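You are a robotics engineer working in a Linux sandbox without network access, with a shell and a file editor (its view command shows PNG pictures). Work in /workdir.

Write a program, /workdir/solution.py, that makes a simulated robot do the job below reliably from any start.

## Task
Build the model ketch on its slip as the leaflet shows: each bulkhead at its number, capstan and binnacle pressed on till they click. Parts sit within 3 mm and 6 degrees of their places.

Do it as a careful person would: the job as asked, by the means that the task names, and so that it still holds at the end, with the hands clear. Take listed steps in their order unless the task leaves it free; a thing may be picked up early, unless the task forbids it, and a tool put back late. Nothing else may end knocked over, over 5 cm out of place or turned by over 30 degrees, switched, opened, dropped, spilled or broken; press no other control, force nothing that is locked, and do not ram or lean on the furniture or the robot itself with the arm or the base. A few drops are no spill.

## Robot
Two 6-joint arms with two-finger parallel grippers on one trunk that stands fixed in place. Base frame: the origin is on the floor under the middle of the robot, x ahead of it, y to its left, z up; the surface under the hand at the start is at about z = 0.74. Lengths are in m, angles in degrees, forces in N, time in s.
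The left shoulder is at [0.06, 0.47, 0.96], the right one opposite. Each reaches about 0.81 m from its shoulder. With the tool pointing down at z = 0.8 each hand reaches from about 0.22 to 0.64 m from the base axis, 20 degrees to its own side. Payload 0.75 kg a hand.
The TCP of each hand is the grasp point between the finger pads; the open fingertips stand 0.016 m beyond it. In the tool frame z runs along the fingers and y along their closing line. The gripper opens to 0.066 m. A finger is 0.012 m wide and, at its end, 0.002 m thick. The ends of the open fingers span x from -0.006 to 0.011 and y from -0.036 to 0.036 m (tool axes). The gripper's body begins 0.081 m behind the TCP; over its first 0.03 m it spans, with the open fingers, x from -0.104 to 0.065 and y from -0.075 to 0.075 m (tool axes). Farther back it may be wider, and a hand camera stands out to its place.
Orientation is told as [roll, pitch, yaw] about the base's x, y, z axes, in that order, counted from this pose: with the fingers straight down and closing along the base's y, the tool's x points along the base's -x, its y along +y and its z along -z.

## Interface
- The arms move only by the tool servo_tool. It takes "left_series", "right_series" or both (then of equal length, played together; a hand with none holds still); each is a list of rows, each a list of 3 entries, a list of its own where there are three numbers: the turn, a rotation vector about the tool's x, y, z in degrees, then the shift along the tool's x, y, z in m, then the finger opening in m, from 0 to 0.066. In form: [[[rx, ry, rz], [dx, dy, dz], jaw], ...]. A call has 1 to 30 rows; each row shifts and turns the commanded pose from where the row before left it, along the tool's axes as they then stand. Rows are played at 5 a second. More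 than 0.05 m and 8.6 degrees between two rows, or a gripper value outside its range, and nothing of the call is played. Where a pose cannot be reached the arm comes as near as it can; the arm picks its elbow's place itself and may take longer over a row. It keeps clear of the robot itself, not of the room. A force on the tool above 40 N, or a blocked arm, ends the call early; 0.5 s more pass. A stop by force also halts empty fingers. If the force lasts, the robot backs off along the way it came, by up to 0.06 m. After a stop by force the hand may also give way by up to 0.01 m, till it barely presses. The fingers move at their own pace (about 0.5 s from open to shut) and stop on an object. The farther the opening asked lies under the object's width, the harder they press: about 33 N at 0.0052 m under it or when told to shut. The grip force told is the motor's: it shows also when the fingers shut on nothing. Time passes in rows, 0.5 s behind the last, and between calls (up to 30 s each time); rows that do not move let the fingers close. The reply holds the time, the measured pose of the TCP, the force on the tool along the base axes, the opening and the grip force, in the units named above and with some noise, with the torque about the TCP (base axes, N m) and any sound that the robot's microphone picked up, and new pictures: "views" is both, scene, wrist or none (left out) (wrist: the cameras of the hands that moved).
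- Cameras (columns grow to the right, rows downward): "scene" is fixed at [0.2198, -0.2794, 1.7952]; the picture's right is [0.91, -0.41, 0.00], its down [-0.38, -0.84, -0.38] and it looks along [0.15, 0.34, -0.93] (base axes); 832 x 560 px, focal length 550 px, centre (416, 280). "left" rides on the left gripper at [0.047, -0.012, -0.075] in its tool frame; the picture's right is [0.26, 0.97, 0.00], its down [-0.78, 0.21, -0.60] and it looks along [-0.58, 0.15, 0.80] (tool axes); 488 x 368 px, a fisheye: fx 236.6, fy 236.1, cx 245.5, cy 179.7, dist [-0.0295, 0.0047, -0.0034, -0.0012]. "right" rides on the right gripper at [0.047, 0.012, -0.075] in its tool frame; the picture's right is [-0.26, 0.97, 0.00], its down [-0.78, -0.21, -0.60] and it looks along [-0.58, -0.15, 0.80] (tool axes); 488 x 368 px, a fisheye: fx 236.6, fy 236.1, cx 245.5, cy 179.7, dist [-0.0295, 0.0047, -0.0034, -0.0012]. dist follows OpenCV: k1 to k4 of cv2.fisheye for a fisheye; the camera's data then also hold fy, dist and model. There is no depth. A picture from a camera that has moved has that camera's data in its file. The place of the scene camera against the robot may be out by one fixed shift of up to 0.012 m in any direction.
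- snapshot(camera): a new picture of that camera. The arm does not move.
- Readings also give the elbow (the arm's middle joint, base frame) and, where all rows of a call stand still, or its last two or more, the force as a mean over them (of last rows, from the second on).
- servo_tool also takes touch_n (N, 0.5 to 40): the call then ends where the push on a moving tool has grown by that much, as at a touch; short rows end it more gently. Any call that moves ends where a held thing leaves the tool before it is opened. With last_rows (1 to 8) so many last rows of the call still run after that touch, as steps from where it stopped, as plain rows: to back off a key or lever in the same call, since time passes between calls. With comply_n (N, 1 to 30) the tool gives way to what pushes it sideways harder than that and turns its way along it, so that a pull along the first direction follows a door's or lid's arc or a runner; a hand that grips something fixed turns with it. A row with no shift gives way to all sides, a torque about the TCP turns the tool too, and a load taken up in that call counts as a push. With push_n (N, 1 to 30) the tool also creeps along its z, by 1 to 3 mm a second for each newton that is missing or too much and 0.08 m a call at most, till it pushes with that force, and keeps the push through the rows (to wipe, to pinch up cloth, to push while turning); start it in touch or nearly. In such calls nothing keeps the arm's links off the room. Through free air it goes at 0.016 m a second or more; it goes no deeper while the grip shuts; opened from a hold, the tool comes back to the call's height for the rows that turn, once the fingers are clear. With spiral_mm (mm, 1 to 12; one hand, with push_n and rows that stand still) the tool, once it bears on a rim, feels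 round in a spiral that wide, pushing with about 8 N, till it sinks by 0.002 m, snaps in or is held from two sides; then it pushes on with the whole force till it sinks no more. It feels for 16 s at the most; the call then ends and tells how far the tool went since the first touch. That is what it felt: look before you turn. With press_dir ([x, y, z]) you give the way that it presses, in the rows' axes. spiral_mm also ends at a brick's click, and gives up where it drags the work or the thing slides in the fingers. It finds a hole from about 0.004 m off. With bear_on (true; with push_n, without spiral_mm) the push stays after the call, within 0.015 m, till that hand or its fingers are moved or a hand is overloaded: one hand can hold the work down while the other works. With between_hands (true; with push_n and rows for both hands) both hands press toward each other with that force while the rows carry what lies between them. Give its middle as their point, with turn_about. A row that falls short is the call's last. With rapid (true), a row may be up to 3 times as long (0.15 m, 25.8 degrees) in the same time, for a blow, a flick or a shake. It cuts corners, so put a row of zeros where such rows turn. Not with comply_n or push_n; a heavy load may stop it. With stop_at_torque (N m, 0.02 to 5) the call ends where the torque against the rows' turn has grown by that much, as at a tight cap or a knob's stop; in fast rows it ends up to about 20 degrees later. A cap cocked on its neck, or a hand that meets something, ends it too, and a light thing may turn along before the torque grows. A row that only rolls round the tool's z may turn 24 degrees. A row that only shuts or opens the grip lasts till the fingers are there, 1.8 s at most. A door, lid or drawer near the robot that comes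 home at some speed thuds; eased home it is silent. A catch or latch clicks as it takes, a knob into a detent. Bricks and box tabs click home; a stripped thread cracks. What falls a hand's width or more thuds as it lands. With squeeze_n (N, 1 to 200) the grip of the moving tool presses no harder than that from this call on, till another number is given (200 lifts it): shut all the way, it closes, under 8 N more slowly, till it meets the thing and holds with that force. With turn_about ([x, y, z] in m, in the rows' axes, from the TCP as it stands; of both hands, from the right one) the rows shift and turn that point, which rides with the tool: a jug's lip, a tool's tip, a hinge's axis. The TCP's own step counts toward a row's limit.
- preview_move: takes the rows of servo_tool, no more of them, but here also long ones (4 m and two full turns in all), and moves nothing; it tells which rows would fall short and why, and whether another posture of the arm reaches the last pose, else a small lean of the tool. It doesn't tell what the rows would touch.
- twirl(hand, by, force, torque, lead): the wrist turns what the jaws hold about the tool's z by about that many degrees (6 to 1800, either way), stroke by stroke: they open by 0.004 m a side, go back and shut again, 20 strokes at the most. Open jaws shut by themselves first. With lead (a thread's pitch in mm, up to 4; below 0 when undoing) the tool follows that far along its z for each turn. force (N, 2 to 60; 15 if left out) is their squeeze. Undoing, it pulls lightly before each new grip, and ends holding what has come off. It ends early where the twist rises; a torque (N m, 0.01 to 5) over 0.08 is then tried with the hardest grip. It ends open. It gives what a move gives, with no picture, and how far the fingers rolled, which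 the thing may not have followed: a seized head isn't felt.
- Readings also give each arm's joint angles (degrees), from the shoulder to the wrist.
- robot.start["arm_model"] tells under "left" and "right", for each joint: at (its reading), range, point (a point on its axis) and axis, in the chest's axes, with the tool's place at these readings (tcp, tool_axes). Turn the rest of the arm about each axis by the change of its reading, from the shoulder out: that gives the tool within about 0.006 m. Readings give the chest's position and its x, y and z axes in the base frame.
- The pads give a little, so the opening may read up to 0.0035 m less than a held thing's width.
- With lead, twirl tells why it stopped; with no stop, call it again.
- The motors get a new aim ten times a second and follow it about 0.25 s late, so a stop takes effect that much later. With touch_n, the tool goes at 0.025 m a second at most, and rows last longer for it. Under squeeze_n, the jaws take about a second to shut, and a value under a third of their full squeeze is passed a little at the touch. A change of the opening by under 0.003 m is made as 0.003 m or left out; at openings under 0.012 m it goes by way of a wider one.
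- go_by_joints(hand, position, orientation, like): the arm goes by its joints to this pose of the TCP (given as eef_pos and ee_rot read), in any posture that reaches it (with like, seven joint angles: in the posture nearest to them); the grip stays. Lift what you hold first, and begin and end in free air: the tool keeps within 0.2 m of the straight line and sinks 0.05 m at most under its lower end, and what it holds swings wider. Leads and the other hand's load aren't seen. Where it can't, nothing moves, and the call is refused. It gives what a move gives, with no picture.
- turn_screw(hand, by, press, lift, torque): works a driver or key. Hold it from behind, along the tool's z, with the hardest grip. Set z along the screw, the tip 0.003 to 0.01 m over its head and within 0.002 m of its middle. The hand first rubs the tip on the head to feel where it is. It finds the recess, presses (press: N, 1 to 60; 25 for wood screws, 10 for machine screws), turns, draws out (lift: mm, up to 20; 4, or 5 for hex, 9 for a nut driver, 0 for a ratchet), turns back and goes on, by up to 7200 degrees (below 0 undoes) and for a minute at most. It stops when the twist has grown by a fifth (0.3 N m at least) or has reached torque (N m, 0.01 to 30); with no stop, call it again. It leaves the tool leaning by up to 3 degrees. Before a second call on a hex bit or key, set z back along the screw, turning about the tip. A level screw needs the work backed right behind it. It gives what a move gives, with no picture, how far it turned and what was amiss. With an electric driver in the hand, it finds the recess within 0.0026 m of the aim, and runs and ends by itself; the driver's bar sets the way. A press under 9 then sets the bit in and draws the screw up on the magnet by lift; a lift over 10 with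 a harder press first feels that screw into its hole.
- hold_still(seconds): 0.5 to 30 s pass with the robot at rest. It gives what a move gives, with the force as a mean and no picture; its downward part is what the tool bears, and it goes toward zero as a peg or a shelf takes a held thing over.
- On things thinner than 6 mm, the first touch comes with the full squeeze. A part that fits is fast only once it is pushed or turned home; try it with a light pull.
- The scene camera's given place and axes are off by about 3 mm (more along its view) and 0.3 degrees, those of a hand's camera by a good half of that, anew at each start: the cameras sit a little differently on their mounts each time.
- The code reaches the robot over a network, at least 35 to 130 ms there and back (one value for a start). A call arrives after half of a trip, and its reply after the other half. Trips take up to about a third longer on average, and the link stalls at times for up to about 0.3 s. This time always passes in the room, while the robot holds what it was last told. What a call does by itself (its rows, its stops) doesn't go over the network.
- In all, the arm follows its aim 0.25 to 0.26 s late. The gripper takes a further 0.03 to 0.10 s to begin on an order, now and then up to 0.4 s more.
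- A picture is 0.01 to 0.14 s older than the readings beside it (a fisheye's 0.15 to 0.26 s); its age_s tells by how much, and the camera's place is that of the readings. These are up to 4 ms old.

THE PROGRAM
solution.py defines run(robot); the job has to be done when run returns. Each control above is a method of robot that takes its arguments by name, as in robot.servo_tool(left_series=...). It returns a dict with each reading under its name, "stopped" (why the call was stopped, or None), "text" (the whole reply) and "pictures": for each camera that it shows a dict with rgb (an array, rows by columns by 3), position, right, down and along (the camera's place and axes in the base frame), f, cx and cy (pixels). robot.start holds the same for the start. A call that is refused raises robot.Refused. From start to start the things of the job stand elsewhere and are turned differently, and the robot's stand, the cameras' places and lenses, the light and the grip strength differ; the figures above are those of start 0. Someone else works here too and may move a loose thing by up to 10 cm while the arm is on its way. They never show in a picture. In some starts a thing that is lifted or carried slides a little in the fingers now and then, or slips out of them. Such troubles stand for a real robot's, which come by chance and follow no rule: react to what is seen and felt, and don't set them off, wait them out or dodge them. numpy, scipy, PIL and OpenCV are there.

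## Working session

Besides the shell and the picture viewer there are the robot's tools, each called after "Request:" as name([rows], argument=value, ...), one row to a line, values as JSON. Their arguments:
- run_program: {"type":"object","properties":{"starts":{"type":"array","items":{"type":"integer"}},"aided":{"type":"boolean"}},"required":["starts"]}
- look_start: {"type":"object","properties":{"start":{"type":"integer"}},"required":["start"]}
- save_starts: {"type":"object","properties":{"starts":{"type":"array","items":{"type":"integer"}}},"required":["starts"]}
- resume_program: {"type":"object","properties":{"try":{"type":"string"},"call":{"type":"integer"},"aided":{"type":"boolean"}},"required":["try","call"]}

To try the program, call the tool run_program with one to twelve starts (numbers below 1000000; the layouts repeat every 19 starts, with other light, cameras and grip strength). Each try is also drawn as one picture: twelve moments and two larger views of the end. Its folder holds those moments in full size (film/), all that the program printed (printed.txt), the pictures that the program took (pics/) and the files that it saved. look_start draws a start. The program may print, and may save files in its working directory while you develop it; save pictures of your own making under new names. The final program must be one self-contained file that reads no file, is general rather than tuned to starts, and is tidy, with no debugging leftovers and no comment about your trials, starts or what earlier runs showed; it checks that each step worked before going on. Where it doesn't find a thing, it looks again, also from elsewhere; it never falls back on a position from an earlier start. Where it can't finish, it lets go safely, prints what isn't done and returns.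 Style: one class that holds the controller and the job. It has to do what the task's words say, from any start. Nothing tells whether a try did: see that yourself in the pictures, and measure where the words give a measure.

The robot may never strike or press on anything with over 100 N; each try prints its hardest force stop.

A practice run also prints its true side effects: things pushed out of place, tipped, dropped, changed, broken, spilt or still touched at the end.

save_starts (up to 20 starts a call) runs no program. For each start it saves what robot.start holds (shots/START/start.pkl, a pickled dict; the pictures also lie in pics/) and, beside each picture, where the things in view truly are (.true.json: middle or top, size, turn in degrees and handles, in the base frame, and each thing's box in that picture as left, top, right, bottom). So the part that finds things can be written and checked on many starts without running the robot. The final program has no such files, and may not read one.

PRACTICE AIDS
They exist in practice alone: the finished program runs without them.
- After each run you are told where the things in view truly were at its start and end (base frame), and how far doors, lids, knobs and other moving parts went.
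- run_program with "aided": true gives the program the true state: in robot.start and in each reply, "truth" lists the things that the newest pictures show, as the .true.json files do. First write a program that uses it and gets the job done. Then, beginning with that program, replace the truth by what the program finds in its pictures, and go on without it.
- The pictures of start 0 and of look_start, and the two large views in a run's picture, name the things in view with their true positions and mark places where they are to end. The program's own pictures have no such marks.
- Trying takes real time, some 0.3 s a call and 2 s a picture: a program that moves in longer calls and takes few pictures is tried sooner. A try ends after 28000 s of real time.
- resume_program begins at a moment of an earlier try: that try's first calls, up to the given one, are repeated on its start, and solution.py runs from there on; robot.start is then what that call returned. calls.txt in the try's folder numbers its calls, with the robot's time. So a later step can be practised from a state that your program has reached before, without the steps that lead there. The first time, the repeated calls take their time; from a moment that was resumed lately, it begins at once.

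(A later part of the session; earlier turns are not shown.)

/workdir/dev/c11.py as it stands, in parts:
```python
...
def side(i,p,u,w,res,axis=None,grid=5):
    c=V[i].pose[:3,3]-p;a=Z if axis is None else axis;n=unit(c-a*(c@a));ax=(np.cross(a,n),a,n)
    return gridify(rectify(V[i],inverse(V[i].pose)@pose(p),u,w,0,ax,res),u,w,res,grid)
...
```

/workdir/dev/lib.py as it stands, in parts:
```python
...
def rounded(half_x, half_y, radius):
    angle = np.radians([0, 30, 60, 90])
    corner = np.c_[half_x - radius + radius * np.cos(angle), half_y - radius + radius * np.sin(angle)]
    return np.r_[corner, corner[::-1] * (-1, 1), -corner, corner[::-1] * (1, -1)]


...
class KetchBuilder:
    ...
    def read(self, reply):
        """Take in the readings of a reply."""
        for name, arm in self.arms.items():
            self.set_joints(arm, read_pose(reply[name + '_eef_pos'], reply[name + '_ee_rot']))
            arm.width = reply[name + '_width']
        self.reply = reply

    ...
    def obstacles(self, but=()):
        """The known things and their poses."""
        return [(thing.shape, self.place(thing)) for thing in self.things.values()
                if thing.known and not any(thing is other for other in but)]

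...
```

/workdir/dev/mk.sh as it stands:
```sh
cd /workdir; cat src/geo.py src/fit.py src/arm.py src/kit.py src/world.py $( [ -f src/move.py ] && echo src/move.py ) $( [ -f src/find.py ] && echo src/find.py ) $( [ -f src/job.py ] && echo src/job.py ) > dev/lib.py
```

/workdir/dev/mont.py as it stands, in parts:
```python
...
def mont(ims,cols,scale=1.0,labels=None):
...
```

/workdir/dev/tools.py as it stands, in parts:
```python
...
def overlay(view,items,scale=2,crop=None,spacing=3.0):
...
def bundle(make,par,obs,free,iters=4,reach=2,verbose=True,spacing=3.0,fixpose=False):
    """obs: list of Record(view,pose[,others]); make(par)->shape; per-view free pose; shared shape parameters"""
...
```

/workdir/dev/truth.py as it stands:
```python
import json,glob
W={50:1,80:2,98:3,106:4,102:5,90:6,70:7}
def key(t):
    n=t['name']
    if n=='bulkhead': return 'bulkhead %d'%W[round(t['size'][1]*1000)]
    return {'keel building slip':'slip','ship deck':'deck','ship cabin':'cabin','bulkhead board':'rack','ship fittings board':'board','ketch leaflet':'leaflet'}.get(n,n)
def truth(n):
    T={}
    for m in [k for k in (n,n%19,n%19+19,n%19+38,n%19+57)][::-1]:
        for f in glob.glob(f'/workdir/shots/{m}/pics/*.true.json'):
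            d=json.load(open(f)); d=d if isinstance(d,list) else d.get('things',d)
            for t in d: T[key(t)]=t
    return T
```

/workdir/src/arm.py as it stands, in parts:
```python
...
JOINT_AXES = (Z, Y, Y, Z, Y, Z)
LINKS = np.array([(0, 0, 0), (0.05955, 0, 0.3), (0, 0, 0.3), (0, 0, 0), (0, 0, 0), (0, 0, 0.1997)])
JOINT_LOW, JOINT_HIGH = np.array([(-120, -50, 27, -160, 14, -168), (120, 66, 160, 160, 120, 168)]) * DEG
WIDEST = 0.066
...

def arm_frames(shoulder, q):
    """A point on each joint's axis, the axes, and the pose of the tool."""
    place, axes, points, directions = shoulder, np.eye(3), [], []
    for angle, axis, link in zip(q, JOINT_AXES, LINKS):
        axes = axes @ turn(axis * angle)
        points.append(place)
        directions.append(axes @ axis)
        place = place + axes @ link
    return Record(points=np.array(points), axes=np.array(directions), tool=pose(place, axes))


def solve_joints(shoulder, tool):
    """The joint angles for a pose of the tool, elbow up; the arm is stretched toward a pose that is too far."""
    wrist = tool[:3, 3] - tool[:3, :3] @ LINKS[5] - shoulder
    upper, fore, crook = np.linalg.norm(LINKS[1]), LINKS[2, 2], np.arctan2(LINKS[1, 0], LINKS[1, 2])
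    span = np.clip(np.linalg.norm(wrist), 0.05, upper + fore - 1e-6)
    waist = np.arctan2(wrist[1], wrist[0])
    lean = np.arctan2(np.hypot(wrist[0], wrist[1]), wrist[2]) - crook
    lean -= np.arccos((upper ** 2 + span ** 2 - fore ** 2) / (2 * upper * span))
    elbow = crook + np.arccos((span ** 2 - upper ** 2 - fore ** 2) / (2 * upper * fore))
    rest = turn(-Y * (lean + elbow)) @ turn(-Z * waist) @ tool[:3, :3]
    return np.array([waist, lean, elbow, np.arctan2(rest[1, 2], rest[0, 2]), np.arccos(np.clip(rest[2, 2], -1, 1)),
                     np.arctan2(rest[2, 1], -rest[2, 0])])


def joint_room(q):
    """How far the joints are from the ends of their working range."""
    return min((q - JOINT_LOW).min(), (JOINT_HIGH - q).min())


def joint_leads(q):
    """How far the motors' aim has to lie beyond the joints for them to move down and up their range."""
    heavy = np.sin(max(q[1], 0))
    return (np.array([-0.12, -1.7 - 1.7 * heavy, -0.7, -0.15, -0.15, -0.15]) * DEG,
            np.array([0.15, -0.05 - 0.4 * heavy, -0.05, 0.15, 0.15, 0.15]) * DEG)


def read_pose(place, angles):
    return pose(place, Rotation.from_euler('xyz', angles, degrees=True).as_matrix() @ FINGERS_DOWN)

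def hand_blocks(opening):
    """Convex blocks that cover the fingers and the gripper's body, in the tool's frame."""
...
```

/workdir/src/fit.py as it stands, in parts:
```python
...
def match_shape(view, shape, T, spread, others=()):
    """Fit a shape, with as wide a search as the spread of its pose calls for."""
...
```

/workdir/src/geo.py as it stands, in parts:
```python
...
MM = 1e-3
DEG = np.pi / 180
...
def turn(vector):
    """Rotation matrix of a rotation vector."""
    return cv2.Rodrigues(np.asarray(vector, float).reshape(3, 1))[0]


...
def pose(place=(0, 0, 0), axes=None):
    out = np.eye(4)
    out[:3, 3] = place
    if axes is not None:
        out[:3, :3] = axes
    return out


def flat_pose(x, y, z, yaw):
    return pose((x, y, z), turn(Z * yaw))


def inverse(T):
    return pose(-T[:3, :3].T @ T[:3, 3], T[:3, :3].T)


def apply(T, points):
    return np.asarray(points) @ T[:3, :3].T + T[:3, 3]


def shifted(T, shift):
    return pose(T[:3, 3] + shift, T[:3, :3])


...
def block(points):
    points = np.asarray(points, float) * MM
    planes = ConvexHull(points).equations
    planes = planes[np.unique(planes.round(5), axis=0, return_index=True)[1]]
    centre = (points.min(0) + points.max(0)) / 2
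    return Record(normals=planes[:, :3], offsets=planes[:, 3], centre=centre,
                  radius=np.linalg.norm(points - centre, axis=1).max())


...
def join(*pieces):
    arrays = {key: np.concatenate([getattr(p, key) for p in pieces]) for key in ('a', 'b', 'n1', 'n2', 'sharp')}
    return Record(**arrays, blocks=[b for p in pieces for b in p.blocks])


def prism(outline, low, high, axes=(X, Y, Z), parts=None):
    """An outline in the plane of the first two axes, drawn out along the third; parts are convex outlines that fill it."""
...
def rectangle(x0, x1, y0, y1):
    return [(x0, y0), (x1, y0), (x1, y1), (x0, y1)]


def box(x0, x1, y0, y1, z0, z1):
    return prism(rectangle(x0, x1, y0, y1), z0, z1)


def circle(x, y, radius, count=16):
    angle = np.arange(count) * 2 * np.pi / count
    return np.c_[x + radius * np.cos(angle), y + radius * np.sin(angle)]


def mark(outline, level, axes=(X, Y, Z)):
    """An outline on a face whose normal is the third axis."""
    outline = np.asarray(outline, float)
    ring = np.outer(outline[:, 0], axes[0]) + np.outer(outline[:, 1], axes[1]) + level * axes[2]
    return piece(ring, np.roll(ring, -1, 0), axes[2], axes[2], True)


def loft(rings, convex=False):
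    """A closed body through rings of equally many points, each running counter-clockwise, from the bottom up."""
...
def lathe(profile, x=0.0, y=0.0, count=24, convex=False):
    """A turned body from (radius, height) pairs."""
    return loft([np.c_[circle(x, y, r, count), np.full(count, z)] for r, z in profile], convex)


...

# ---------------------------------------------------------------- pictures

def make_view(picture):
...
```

View /workdir/v/a.png

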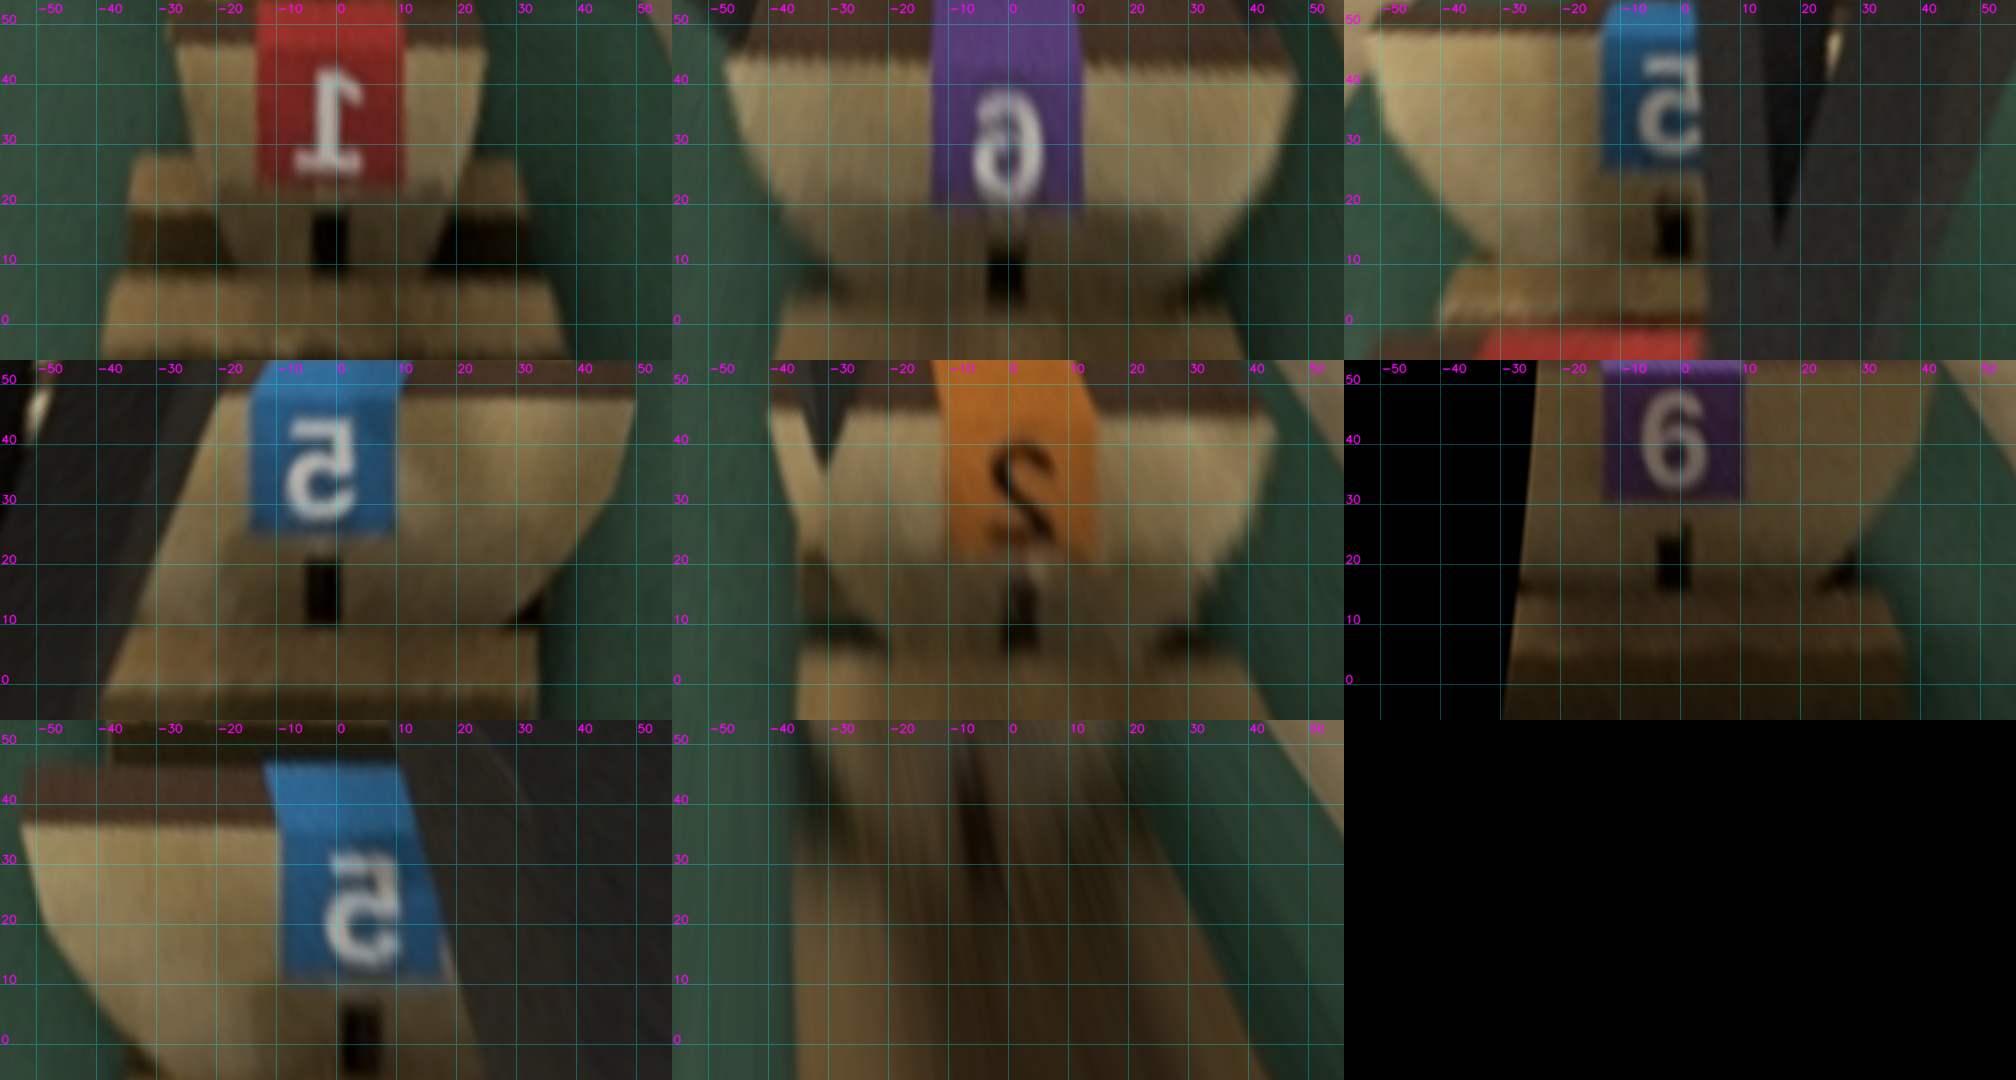

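View /workdir/v/b.png

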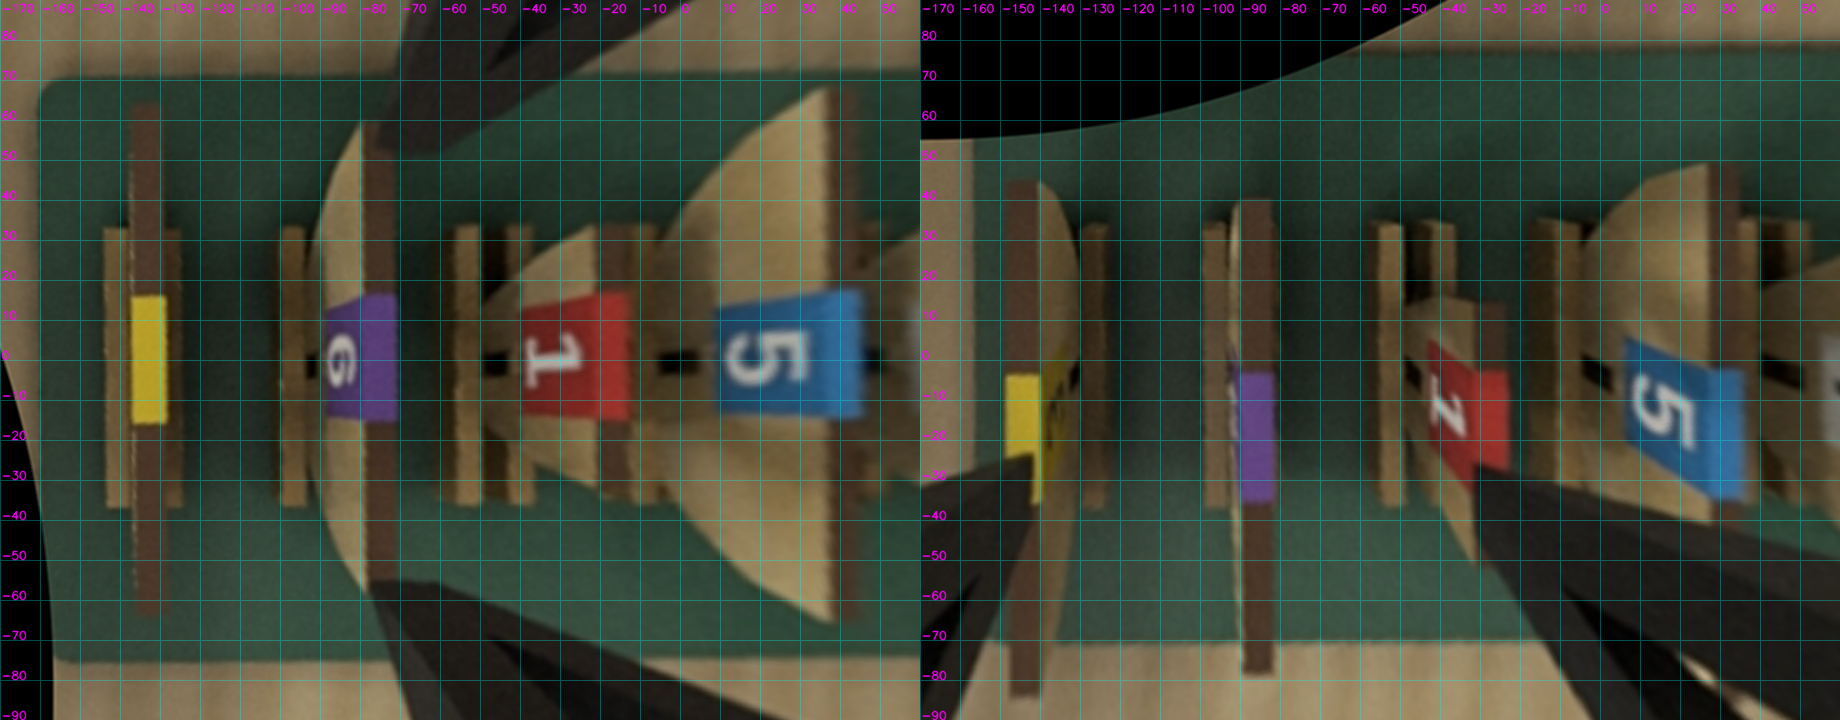

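```bash
cd /workdir
cat > dev/c14.py <<'E'
from shapes import *
from truth import truth
V,B=pickle.load(open('/workdir/dev/V7.pkl','rb'));T=truth(7)
HW=[25,40,49,53,51,45,35];ORD=[3,6,1,5,7,2,4]
def moved(s,x,z):
    d=np.array([x,0,z])*MM
    return Record(a=s.a+d,b=s.b+d,n1=s.n1,n2=s.n2,sharp=s.sharp,blocks=[Record(normals=b.normals,offsets=b.offsets-b.normals@d,centre=b.centre+d,radius=b.radius) for b in s.blocks])
def bulk(w,p):
    w=w+p['dw'];side=[(p['s'],p['sz']),(p['s'],0),(w*p['a0']/50,0),(w*p['a1']/50,p['z1']),(w*p['a2']/50,p['z2']),(w,p['top'])];t=p['t']
    half=side[1:]+[(p['s'],p['top'])]
    ps=[prism(side+[(-y,z) for y,z in side[::-1]],-t,t,(Y,Z,X),[half,[(-y,z) for y,z in half],rectangle(-4,4,p['sz'],p['top'])])]
    tb=p['tb']
    ps+=[mark([(-tb,p['top']),(-tb,p['tz']),(tb,p['tz']),(tb,p['top'])],t,(Y,Z,s*X)) for s in(-1,1)]+[mark(rectangle(-t,t,-tb,tb),p['top'])]
    return join(*ps)
def rack(p):
    ps=[prism(rounded(p['L'],p['W'],6),0,8)]
    for k,n in enumerate(ORD):
        x=(k-3)*44
        ps+=[box(x+s*p['g'],x+s*p['o'],-p['rl'],p['rl'],8,p['rz']) for s in(-1,1)]+[moved(bulk(HW[n-1],p),x,8)]
    return join(*ps)
if __name__=='__main__':
  P=dict(dw=0.,s=3.3,sz=24.,a0=15.,a1=32.,z1=13.,a2=47.,z2=33.,top=50.,t=3.,tb=12.,tz=26.,L=160.,W=80.,g=3.5,o=9.5,rl=35.,rz=21.)
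  c=T['bulkhead 5']['centre'];R=flat_pose(c[0],c[1],.74,4*DEG);obs=[]
  for i in range(27,37):
    v=V[i];f=match_shape(v,rack(P),inverse(v.pose)@R,np.diag([3*MM]*3+[1*DEG]*3));print(i,f.share,f.count);obs.append(Record(view=v,pose=f.pose))
  bundle(rack,P,obs,[k for k in P if k not in('a0',)],iters=5,reach=2.5)
  cv2.imwrite('/workdir/v/a.png',mont([overlay(o.view,[(rack(P),o.pose)],2) for o in obs[::3]],2))
E
cd dev && time python3 c14.py
```

```text
27 0.7772739552441308 839
28 0.7488928461632635 745
29 0.8305051466058659 724
30 0.7643862178663637 684
31 0.7028118821402353 857
32 0.7078731721021144 877
33 0.7687608072431701 584
34 0.7071083197882999 849
35 0.7163670416572218 741
36 0.6974768625128288 859
rms 0.272 n 8190 dw=-0.12(0.03) s=2.93(0.06) sz=23.72(0.43) a1=30.01(0.49) z1=11.61(0.68) a2=46.21(0.10) z2=34.67(0.21) top=49.83(0.05) t=3.16(0.00) tb=12.02(0.01) tz=27.64(0.07) L=159.77(0.03) W=79.63(0.03) g=3.44(0.01) o=9.61(0.01) rl=35.13(0.03) rz=20.38(0.06)
real	0m11.219s
user	0m10.493s
sys	0m0.823s
```

View /workdir/v/a.png

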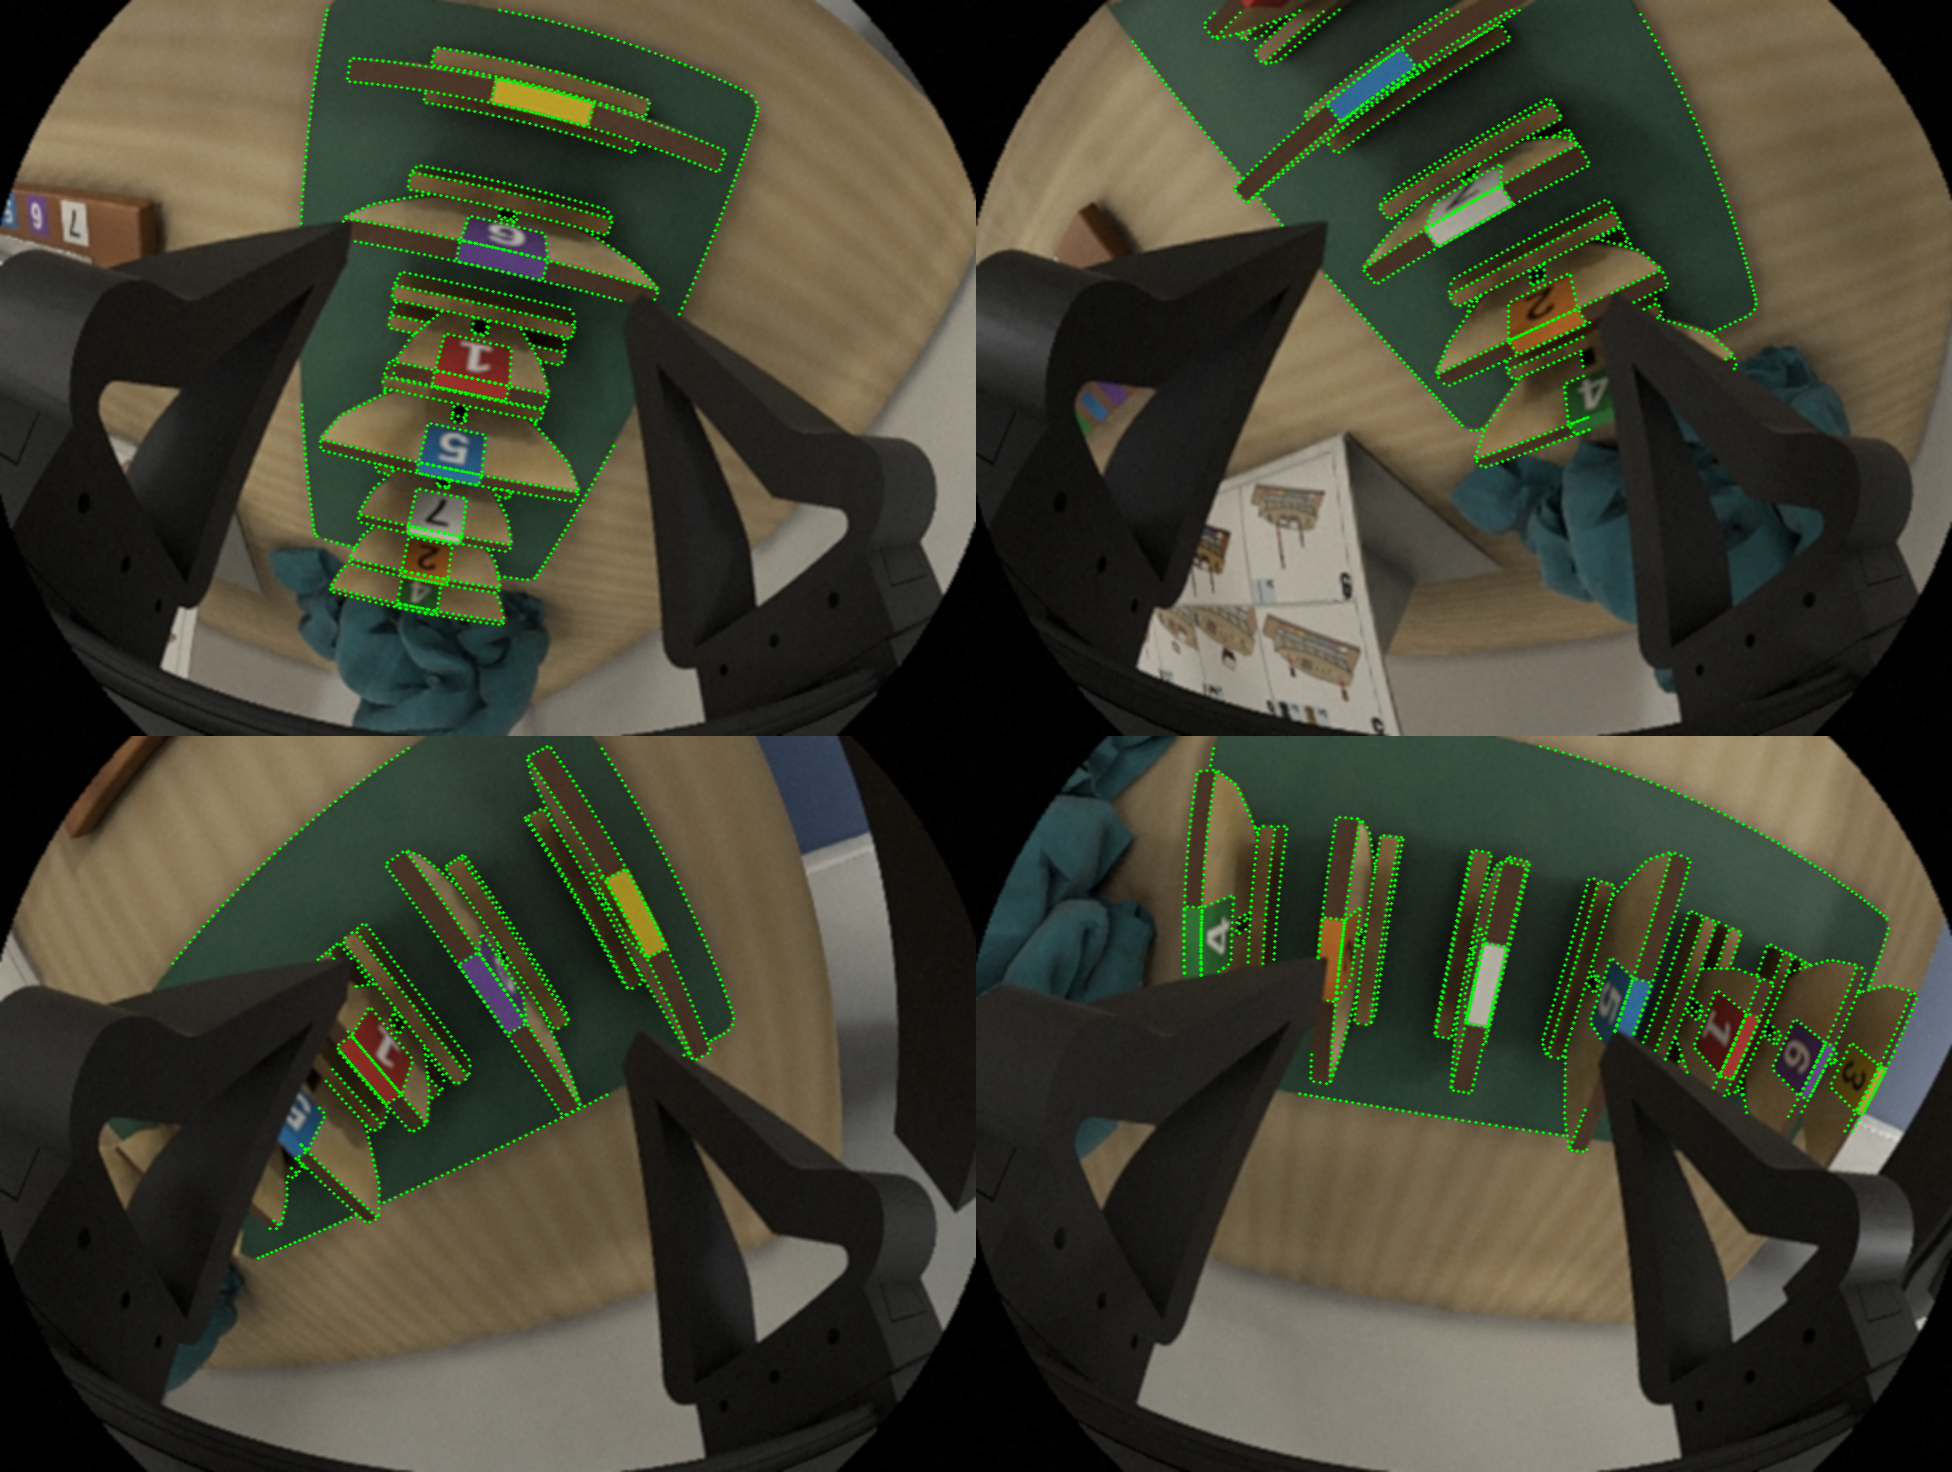

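```bash
cd /workdir && python3 - <<'E'
import re
g=open('src/geo.py').read()
g=g.replace('''    return Record(normals=planes[:, :3], offsets=planes[:, 3], centre=centre,
                  radius''','''    return Record(corners=points, normals=planes[:, :3], offsets=planes[:, 3], centre=centre,
                  radius''')
g=g.replace('''# ---------------------------------------------------------------- pictures
''','''def solid(blocks, step=4 * MM):
    """Convex blocks made ready for measuring gaps: their planes, and points along their edges."""
    points = [b.corners for b in blocks]
    for b in blocks:
        hull = ConvexHull(b.corners)
        normals = hull.equations[:, :3]
        face, k = np.nonzero(np.sum(normals[:, None] * normals[hull.neighbors], 2) < 0.9999)
        for p, q in zip(b.corners[hull.simplices[face, k - 1]], b.corners[hull.simplices[face, k - 2]]):
            points.append(np.linspace(p, q, int(np.linalg.norm(q - p) / step) + 2))
    points = np.concatenate(points)
    low, high = points.min(0), points.max(0)
    points = points[np.unique(np.round(points / min(0.6 * step, 3 * MM)), axis=0, return_index=True)[1]]
    return Record(points=points, low=low, high=high, centre=(low + high) / 2, radius=np.linalg.norm(high - low) / 2,
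                  normals=np.concatenate([b.normals for b in blocks]), offsets=np.concatenate([b.offsets for b in blocks]),
                  starts=np.cumsum([0] + [len(b.offsets) for b in blocks[:-1]]))


def clearance(bodies, obstacles, enough, least=-np.inf):
    """The smallest gap between two lists of (solid, pose), up to enough; it gives up at a gap under least."""
    gap = enough
    centres = np.array([apply(B, b.centre) for b, B in obstacles])
    radii = np.array([b.radius for b, _ in obstacles])
    for a, A in bodies:
        for k in np.flatnonzero(np.linalg.norm(centres - apply(A, a.centre), axis=1) < radii + a.radius + gap):
            b, B = obstacles[k]
            for body, other, T in ((b, a, inverse(B) @ A), (a, b, inverse(A) @ B)):
                points, reach = apply(T, other.points), max(gap, 0)
                points = points[((points > body.low - reach) & (points < body.high + reach)).all(1)]
                if not len(points):
                    continue
                heights = body.normals @ points.T + body.offsets[:, None]
                gap = min(gap, np.maximum.reduceat(heights, body.starts).min())
                if gap < least:
                    return gap
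    return gap


# ---------------------------------------------------------------- pictures
''')
open('src/geo.py','w').write(g)
a=open('src/arm.py').read()
i=a.index('def arm_frames');j=a.index('def joint_leads')
a=a[:i]+'''def arm_frames(shoulder, q):
    """A point on each joint's axis, the axes, and the poses of the forearm and the tool."""
    place, axes, links = shoulder, np.eye(3), []
    for angle, axis, link in zip(q, JOINT_AXES, LINKS):
        axes = axes @ turn(axis * angle)
        links.append(pose(place, axes))
        place = place + axes @ link
    return Record(points=np.array([T[:3, 3] for T in links]), forearm=links[3], tool=pose(place, axes),
                  axes=np.array([T[:3, :3] @ axis for T, axis in zip(links, JOINT_AXES)]))


def solve_joints(shoulder, tools):
    """The joint angles for poses of the tool, elbow up; the arm is stretched toward a pose that is too far."""
    x, y, z = np.moveaxis(tools[..., :3, 3] - tools[..., :3, :3] @ LINKS[5] - shoulder, -1, 0)
    upper, fore, crook = np.linalg.norm(LINKS[1]), LINKS[2, 2], np.arctan2(LINKS[1, 0], LINKS[1, 2])
    span = np.clip(np.sqrt(x * x + y * y + z * z), 0.05, upper + fore - 1e-6)
    waist = np.arctan2(y, x)
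    lean = np.arctan2(np.hypot(x, y), z) - crook - np.arccos((upper ** 2 + span ** 2 - fore ** 2) / (2 * upper * span))
    elbow = crook + np.arccos((span ** 2 - upper ** 2 - fore ** 2) / (2 * upper * fore))
    a, b, c = np.moveaxis(tools[..., :3, :3], (-2, -1), (0, 1))
    a, b = np.cos(waist) * a + np.sin(waist) * b, np.cos(waist) * b - np.sin(waist) * a
    a, c = np.cos(lean + elbow) * a - np.sin(lean + elbow) * c, np.cos(lean + elbow) * c + np.sin(lean + elbow) * a
    return np.stack([waist, lean, elbow, np.arctan2(b[2], a[2]), np.arccos(np.clip(c[2], -1, 1)),
                     np.arctan2(c[1], -c[0])], -1)


def joint_room(q):
    """How far the joints are from the ends of their working range."""
    return np.minimum(q - JOINT_LOW, JOINT_HIGH - q).min(-1)


def sweep(shoulder, q0, q1):
    """Roughly how far the hand's parts travel between two postures."""
    step = np.abs(q1 - q0)
    tools = [arm_frames(shoulder, q).tool[:3, 3] for q in (q0, (q0 + q1) / 2, q1)]
    return np.linalg.norm(np.diff(tools, axis=0), axis=1).sum() + 0.15 * np.linalg.norm(step)


'''+a[j:]
a=a.replace("np.array([(-120, -50, 27, -160, 14, -168), (120, 66, 160, 160, 120, 168)])","np.array([(-120, -50, 27, -150, 14, -168), (120, 68, 150, 150, 120, 168)])")
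a+='''

def hand_solids():
    blocks = [block(points) for points in hand_blocks(0)]
    forearm = box(-36, 36, -36, 36, -330, 30).blocks
    return solid(blocks[0:6:2]), solid(blocks[1:6:2]), solid(blocks[6:], 8 * MM), solid(forearm, 12 * MM)


HAND = hand_solids()


def hand_bodies(tool, opening):
    """The fingers and the gripper's body as (solid, pose)."""
    side = tool[:3, 1] * opening / 2
    return [(HAND[0], shifted(tool, -side)), (HAND[1], shifted(tool, side)), (HAND[2], tool)]
'''
open('src/arm.py','w').write(a)
E
cat > src/kit.py <<'E'


# ---------------------------------------------------------------- the kit
# Sizes in mm. Each thing's frame has its origin in the middle of its foot, z up and x toward the bow.

TABLE = 0.74
MAT = 8
STATIONS = 116 - 42.0 * np.arange(7)
HALF_BEAMS = (25, 40, 49, 53, 51, 45, 35)
RACK_PLACES = 44.0 * np.arange(-3, 4)
KEEL_TOP, DECK_TOP, HATCH_TOP = 85.7, 4.0, 16.2
BOW_PIN, STERN_PIN = 95.0, -115.0
FORE_STEP, AFT_STEP = 53.0, -73.0
SIDE_VIEW = (X, Z, -Y)


def pin(x, radius, foot, top):
    return lathe([(radius, foot), (radius, top - 2.7), (0.56 * radius, top)], x, 0, 12, True)


def rounded(half_x, half_y, radius):
    angle = np.radians([0, 30, 60, 90])
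    corner = np.c_[half_x - radius + radius * np.cos(angle), half_y - radius + radius * np.sin(angle)]
    return np.r_[corner, corner[::-1] * (-1, 1), -corner, corner[::-1] * (1, -1)]


def slip_shape():
    top, low = KEEL_TOP, 59.8
    body = [(-157, low), (-157, 54.5), (-147, 16), (137, 16), (155.5, 50.5), (157.4, low)]
    stem = [(166.2, 101.8), (153.2, 101.8), (149.1, top)]
    slots = [(x + side * half, z) for x in STATIONS
             for side, half, z in ((1, 4.3, top), (1, 3.07, top - 2.5), (1, 3.07, low),
                                   (-1, 3.07, low), (-1, 3.07, top - 2.5), (-1, 4.3, top))]
    ends = np.r_[152.5, STATIONS, -160.4]
    teeth = [rectangle(a + 3.4, b - 3.4, low, top) for a, b in zip(ends[1:], ends)]
    pieces = [box(-189.6, 189.6, -50.15, 50.15, 0, 16),
              prism(body[1:5] + stem + slots + [(-157, top)], -2.91, 2.91, SIDE_VIEW,
                    [body, stem + [body[-1], (149.1, low)]] + teeth)]
    for side in (-1, 1):
        pieces += [mark(rectangle(x - 12.14, x + 12.14, side * 23.77, side * 48.05), 16) for x in STATIONS]
        pieces += [box(-151, 139.7, side * 2.91, side * 4.0, 16, 29.1), box(-151, 139.7, side * 2.91, side * 18.1, 16, 17.4)]
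        pieces += [box(x - 8.86, x + 8.86, side * 2.91, side * 8.8, 52, top) for x in (FORE_STEP, AFT_STEP)]
    return join(*pieces, pin(BOW_PIN, 2.5, top, 101), pin(STERN_PIN, 2.5, top, 101))


def rack_shape():
    ribs = [box(x + side * 3.45, x + side * 9.6, -35.1, 35.1, MAT, 20.4) for x in RACK_PLACES for side in (-1, 1)]
    return join(prism(rounded(159.8, 79.7, 6), 0, MAT), *ribs)


def board_shape():
    return join(prism(rounded(164.8, 109.7, 6), 0, MAT), box(72, 148, -81, -55, MAT, 30))


def bulkhead_shape(beam):
    side = [(3.1, 24), (3.1, 0), (0.3 * beam, 0), (0.6 * beam, 11.6), (0.924 * beam, 34.7), (beam, 50)]
    wing = side[1:] + [(3.1, 50)]
    parts = [wing, [(-y, z) for y, z in wing], rectangle(-4, 4, 24, 50)]
    plate = prism(side + [(-y, z) for y, z in side[::-1]], -3.1, 3.1, (Y, Z, X), parts)
    tabs = [mark(rectangle(-12, 12, 27.7, 50), 3.1, (Y, Z, face)) for face in (X, -X)]
    return join(plate, *tabs, mark(rectangle(-3.1, 3.1, -12, 12), 50))


def deck_shape():
    side = [(149.4, 3), (137, 13.3), *zip(STATIONS, HALF_BEAMS), (-155, 29)]
    holes = [mark(circle(x, 0, r), DECK_TOP) for x, r in ((STERN_PIN, 2.8), (BOW_PIN, 3.4), (AFT_STEP, 5.3), (FORE_STEP, 5.3))]
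    pins = [pin(x, 2.8, DECK_TOP, 13.2) for x in (-49, -27)] + [pin(x, 2.3, HATCH_TOP, 23.5) for x in (7, 29)]
    return join(prism(side + [(x, -y) for x, y in side[::-1]], 0, DECK_TOP),
                box(-0.8, 37.2, -15, 15, DECK_TOP, HATCH_TOP), *holes, *pins)


def cabin_shape():
    return join(box(-21, 21, -18.8, 18.8, 0, 23), box(-22.7, 22.7, -20.4, 20.4, 23, 26))


def dinghy_shape():
    angle = np.arange(24) * np.pi / 12
    along, across = np.cos(angle), np.sign(np.sin(angle)) * np.abs(np.sin(angle)) ** 1.3
    rings = [np.c_[a * along, b * across, np.full(24, z)]
             for a, b, z in ((23.8, 12.4, 0), (24, 12.8, 6), (23.1, 9.9, 11), (21.3, 4.7, 14.8))]
    return join(loft(rings, True), box(-21, 21, -0.8, 0.8, 14.8, 15.8))


def capstan_shape():
    return lathe([(11, 0), (11, 1.9), (7.6, 6.4), (6.2, 18), (10.9, 18.5), (10.9, 23.8), (4, 26)])


def binnacle_shape():
    return lathe([(8.8, 0), (8.8, 3.9), (6.55, 6), (6.55, 19.8), (8.9, 20.3), (8.9, 25.9), (6.6, 30), (3, 31.8)])


def mast_shape(height, collar):
    return join(lathe([(5, 0), (5, 60), (4.5, collar), (3.4, height)], count=16),
                lathe([(8.2, collar - 1.4), (8.2, collar + 1.4)], count=16))


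def pinches(point, closing, width, tilts, depths, cost=0.0, down=-Z):
    """Grasps that close along a line through a point, with the hand tilted about that line and the fingertips
    reaching by one of the depths beyond the point."""
    grasps = []
    for tilt in tilts:
        along = turn(closing * tilt * DEG) @ down
        for across in (closing, -closing):
            axes = np.column_stack([np.cross(across, along), across, along])
            grasps += [Record(pose=pose((point + along * (depth - 17)) * MM, axes), point=np.array(point) * MM,
                              width=width * MM, cost=cost + 0.6 * (tilt / 60) ** 2 + 0.06 * (depths[0] - depth))
                       for depth in depths]
    return grasps


def round_pinches(height, width, tilts, depths, cost=0.0):
    tilts = sorted({side * tilt for tilt in tilts for side in (-1, 1)})
    return [grasp for k in range(8) for grasp in pinches((0, 0, height), turn(Z * k * np.pi / 8) @ Y, width, tilts, depths, cost)]


def bulkhead_grasps(beam):
    return [grasp for side in (-1, 1) for y in (18, 25) if y < beam - 6
            for grasp in pinches((0, side * y, 41), X, 6, side * np.array([10, 0, -15, -25, -35, -45]), (8, 5), 0.02 * (y - 18))]


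def make_kit():
    """The bases and the parts, the parts in the leaflet's order."""
    tilts = (-45, -35, -25, -12, 0, 12, 25, 35, 45)
    steep = (0, 15, 28, 40, 52, 65, 78, 90)

    def base(shape, grasps):
        return dict(shape=shape, grasps=grasps, host=None)

    def part(shape, grasps, host, x, z, entry, turns):
        seats = np.array([flat_pose(x * MM, 0, z * MM, 2 * np.pi * k / turns) for k in range(turns)])
        return dict(shape=shape, grasps=grasps, host=host, seats=seats, entry=entry * MM)

    def mast(height, collar, x):
        grasps = round_pinches(collar + 15, 8.4, steep, (14,)) + round_pinches(collar - 24, 9.4, steep[3:], (14,), -0.3)
        return part(mast_shape(height, collar), grasps, 'deck', x, 56 - KEEL_TOP, 34, 16)

    handles = ((11, 6), (-31, 6), (FORE_STEP, 17.7), (AFT_STEP, 17.7))
    kit = {'slip': base(slip_shape(), [g for x, w in handles for g in pinches((x, 0, 78), Y, w, tilts, (12, 7), abs(x) / 60)]),
           'rack': base(rack_shape(), [g for x in RACK_PLACES for g in pinches((x, 0, 17), X, 19, tilts, (7, 4), abs(x) / 100)]),
           'board': base(board_shape(), [])}
    for k, (x, beam) in enumerate(zip(STATIONS, HALF_BEAMS)):
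        kit[f'bulkhead {k + 1}'] = part(bulkhead_shape(beam), bulkhead_grasps(beam), 'slip', x, KEEL_TOP - 50, 50, 2)
    hatch = pinches((18, 0, 12), Y, 30, tilts, (6, 3)) + pinches((18, 0, 12), X, 38, tilts, (6, 3))
    roof = pinches((0, 0, 24), Y, 40.8, tilts, (12, 7)) + pinches((0, 0, 24), X, 45.4, tilts, (12, 7))
    kit['deck'] = part(deck_shape(), hatch, 'slip', 0, KEEL_TOP, 16, 1)
    kit['capstan'] = part(capstan_shape(), round_pinches(20, 22, steep, (11, 8, 5)), 'slip', BOW_PIN, KEEL_TOP + DECK_TOP, 12, 16)
    kit['binnacle'] = part(binnacle_shape(), round_pinches(23, 18, steep, (11, 7, 4)), 'slip', STERN_PIN, KEEL_TOP + DECK_TOP, 12, 16)
    kit['cabin'] = part(cabin_shape(), roof, 'deck', -38, DECK_TOP, 10, 2)
    kit['dinghy'] = part(dinghy_shape(), pinches((0, 0, 6), Y, 25.5, tilts, (4, 2, 0)), 'deck', 18, HATCH_TOP, 8, 2)
    kit['short mast'] = mast(136, 106.2, AFT_STEP)
    kit['tall mast'] = mast(186, 142.9, FORE_STEP)
    for kind in kit.values():
        kind['solid'] = solid(kind['shape'].blocks)
    return kit
E
sh dev/mk.sh; cd dev; python3 - <<'E'
from tools import *
t=time.time();K=make_kit();print(time.time()-t)
for k,v in K.items(): print(k,len(v['solid'].points),len(v['solid'].offsets),len(v['grasps']))
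print([(len(h.points),len(h.offsets)) for h in HAND])
sh=np.array([.06,.47,.96]);q=np.array([.3,.5,1.2,.4,1.,-.5]);T=arm_frames(sh,q).tool;print(solve_joints(sh,T),solve_joints(sh,np.array([[T,T]])))
b=K['bulkhead 4'];O=[(K['slip']['solid'],np.eye(4))]+[(K['bulkhead %d'%k]['solid'],K['bulkhead %d'%k]['seats'][0]) for k in(1,2,3)]
t=time.time();print(np.array([clearance(hand_bodies(b['seats'][0]@g.pose,.02),O,.008) for g in b['grasps']])/MM,(time.time()-t)/len(b['grasps']))
E
```

```text
0.19793701171875
slip 2308 169 144
rack 1800 102 252
board 708 24 0
bulkhead 1 192 22 48
bulkhead 2 216 22 96
bulkhead 3 228 22 96
bulkhead 4 236 22 96
bulkhead 5 232 22 96
bulkhead 6 220 22 96
bulkhead 7 200 22 96
deck 579 132 72
capstan 276 156 720
binnacle 292 182 720
cabin 176 12 72
dinghy 282 152 54
short mast 592 72 400
tall mast 776 72 400
[(327, 28), (327, 28), (463, 30), (176, 6)]
[ 0.3  0.5  1.2  0.4  1.  -0.5] [[[ 0.3  0.5  1.2  0.4  1.  -0.5]
  [ 0.3  0.5  1.2  0.4  1.  -0.5]]]
[2.412 3.158 0.815 1.545 4.465 5.09  3.09  3.769 6.129 6.665 6.216 7.101 5.154 6.421 7.873 8.    4.481 6.201 6.938 8.    4.13  6.251 6.006 7.344 7.685 7.906 5.031 6.065
 8.    8.    7.833 8.    8.    8.    8.    8.    8.    8.    8.    8.    8.    8.    8.    8.    8.    8.    8.    8.    0.815 1.545 2.412 3.158 3.09  3.769 4.465 5.09
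 6.216 7.101 6.129 6.665 7.873 8.    5.154 6.421 6.938 8.    4.481 6.201 6.006 7.344 4.13  6.251 5.031 6.065 7.685 7.906 7.833 8.    8.    8.    8.    8.    8.    8.
 8.    8.    8.    8.    8.    8.    8.    8.    8.    8.    8.    8.   ] 0.0006718660394350687
```

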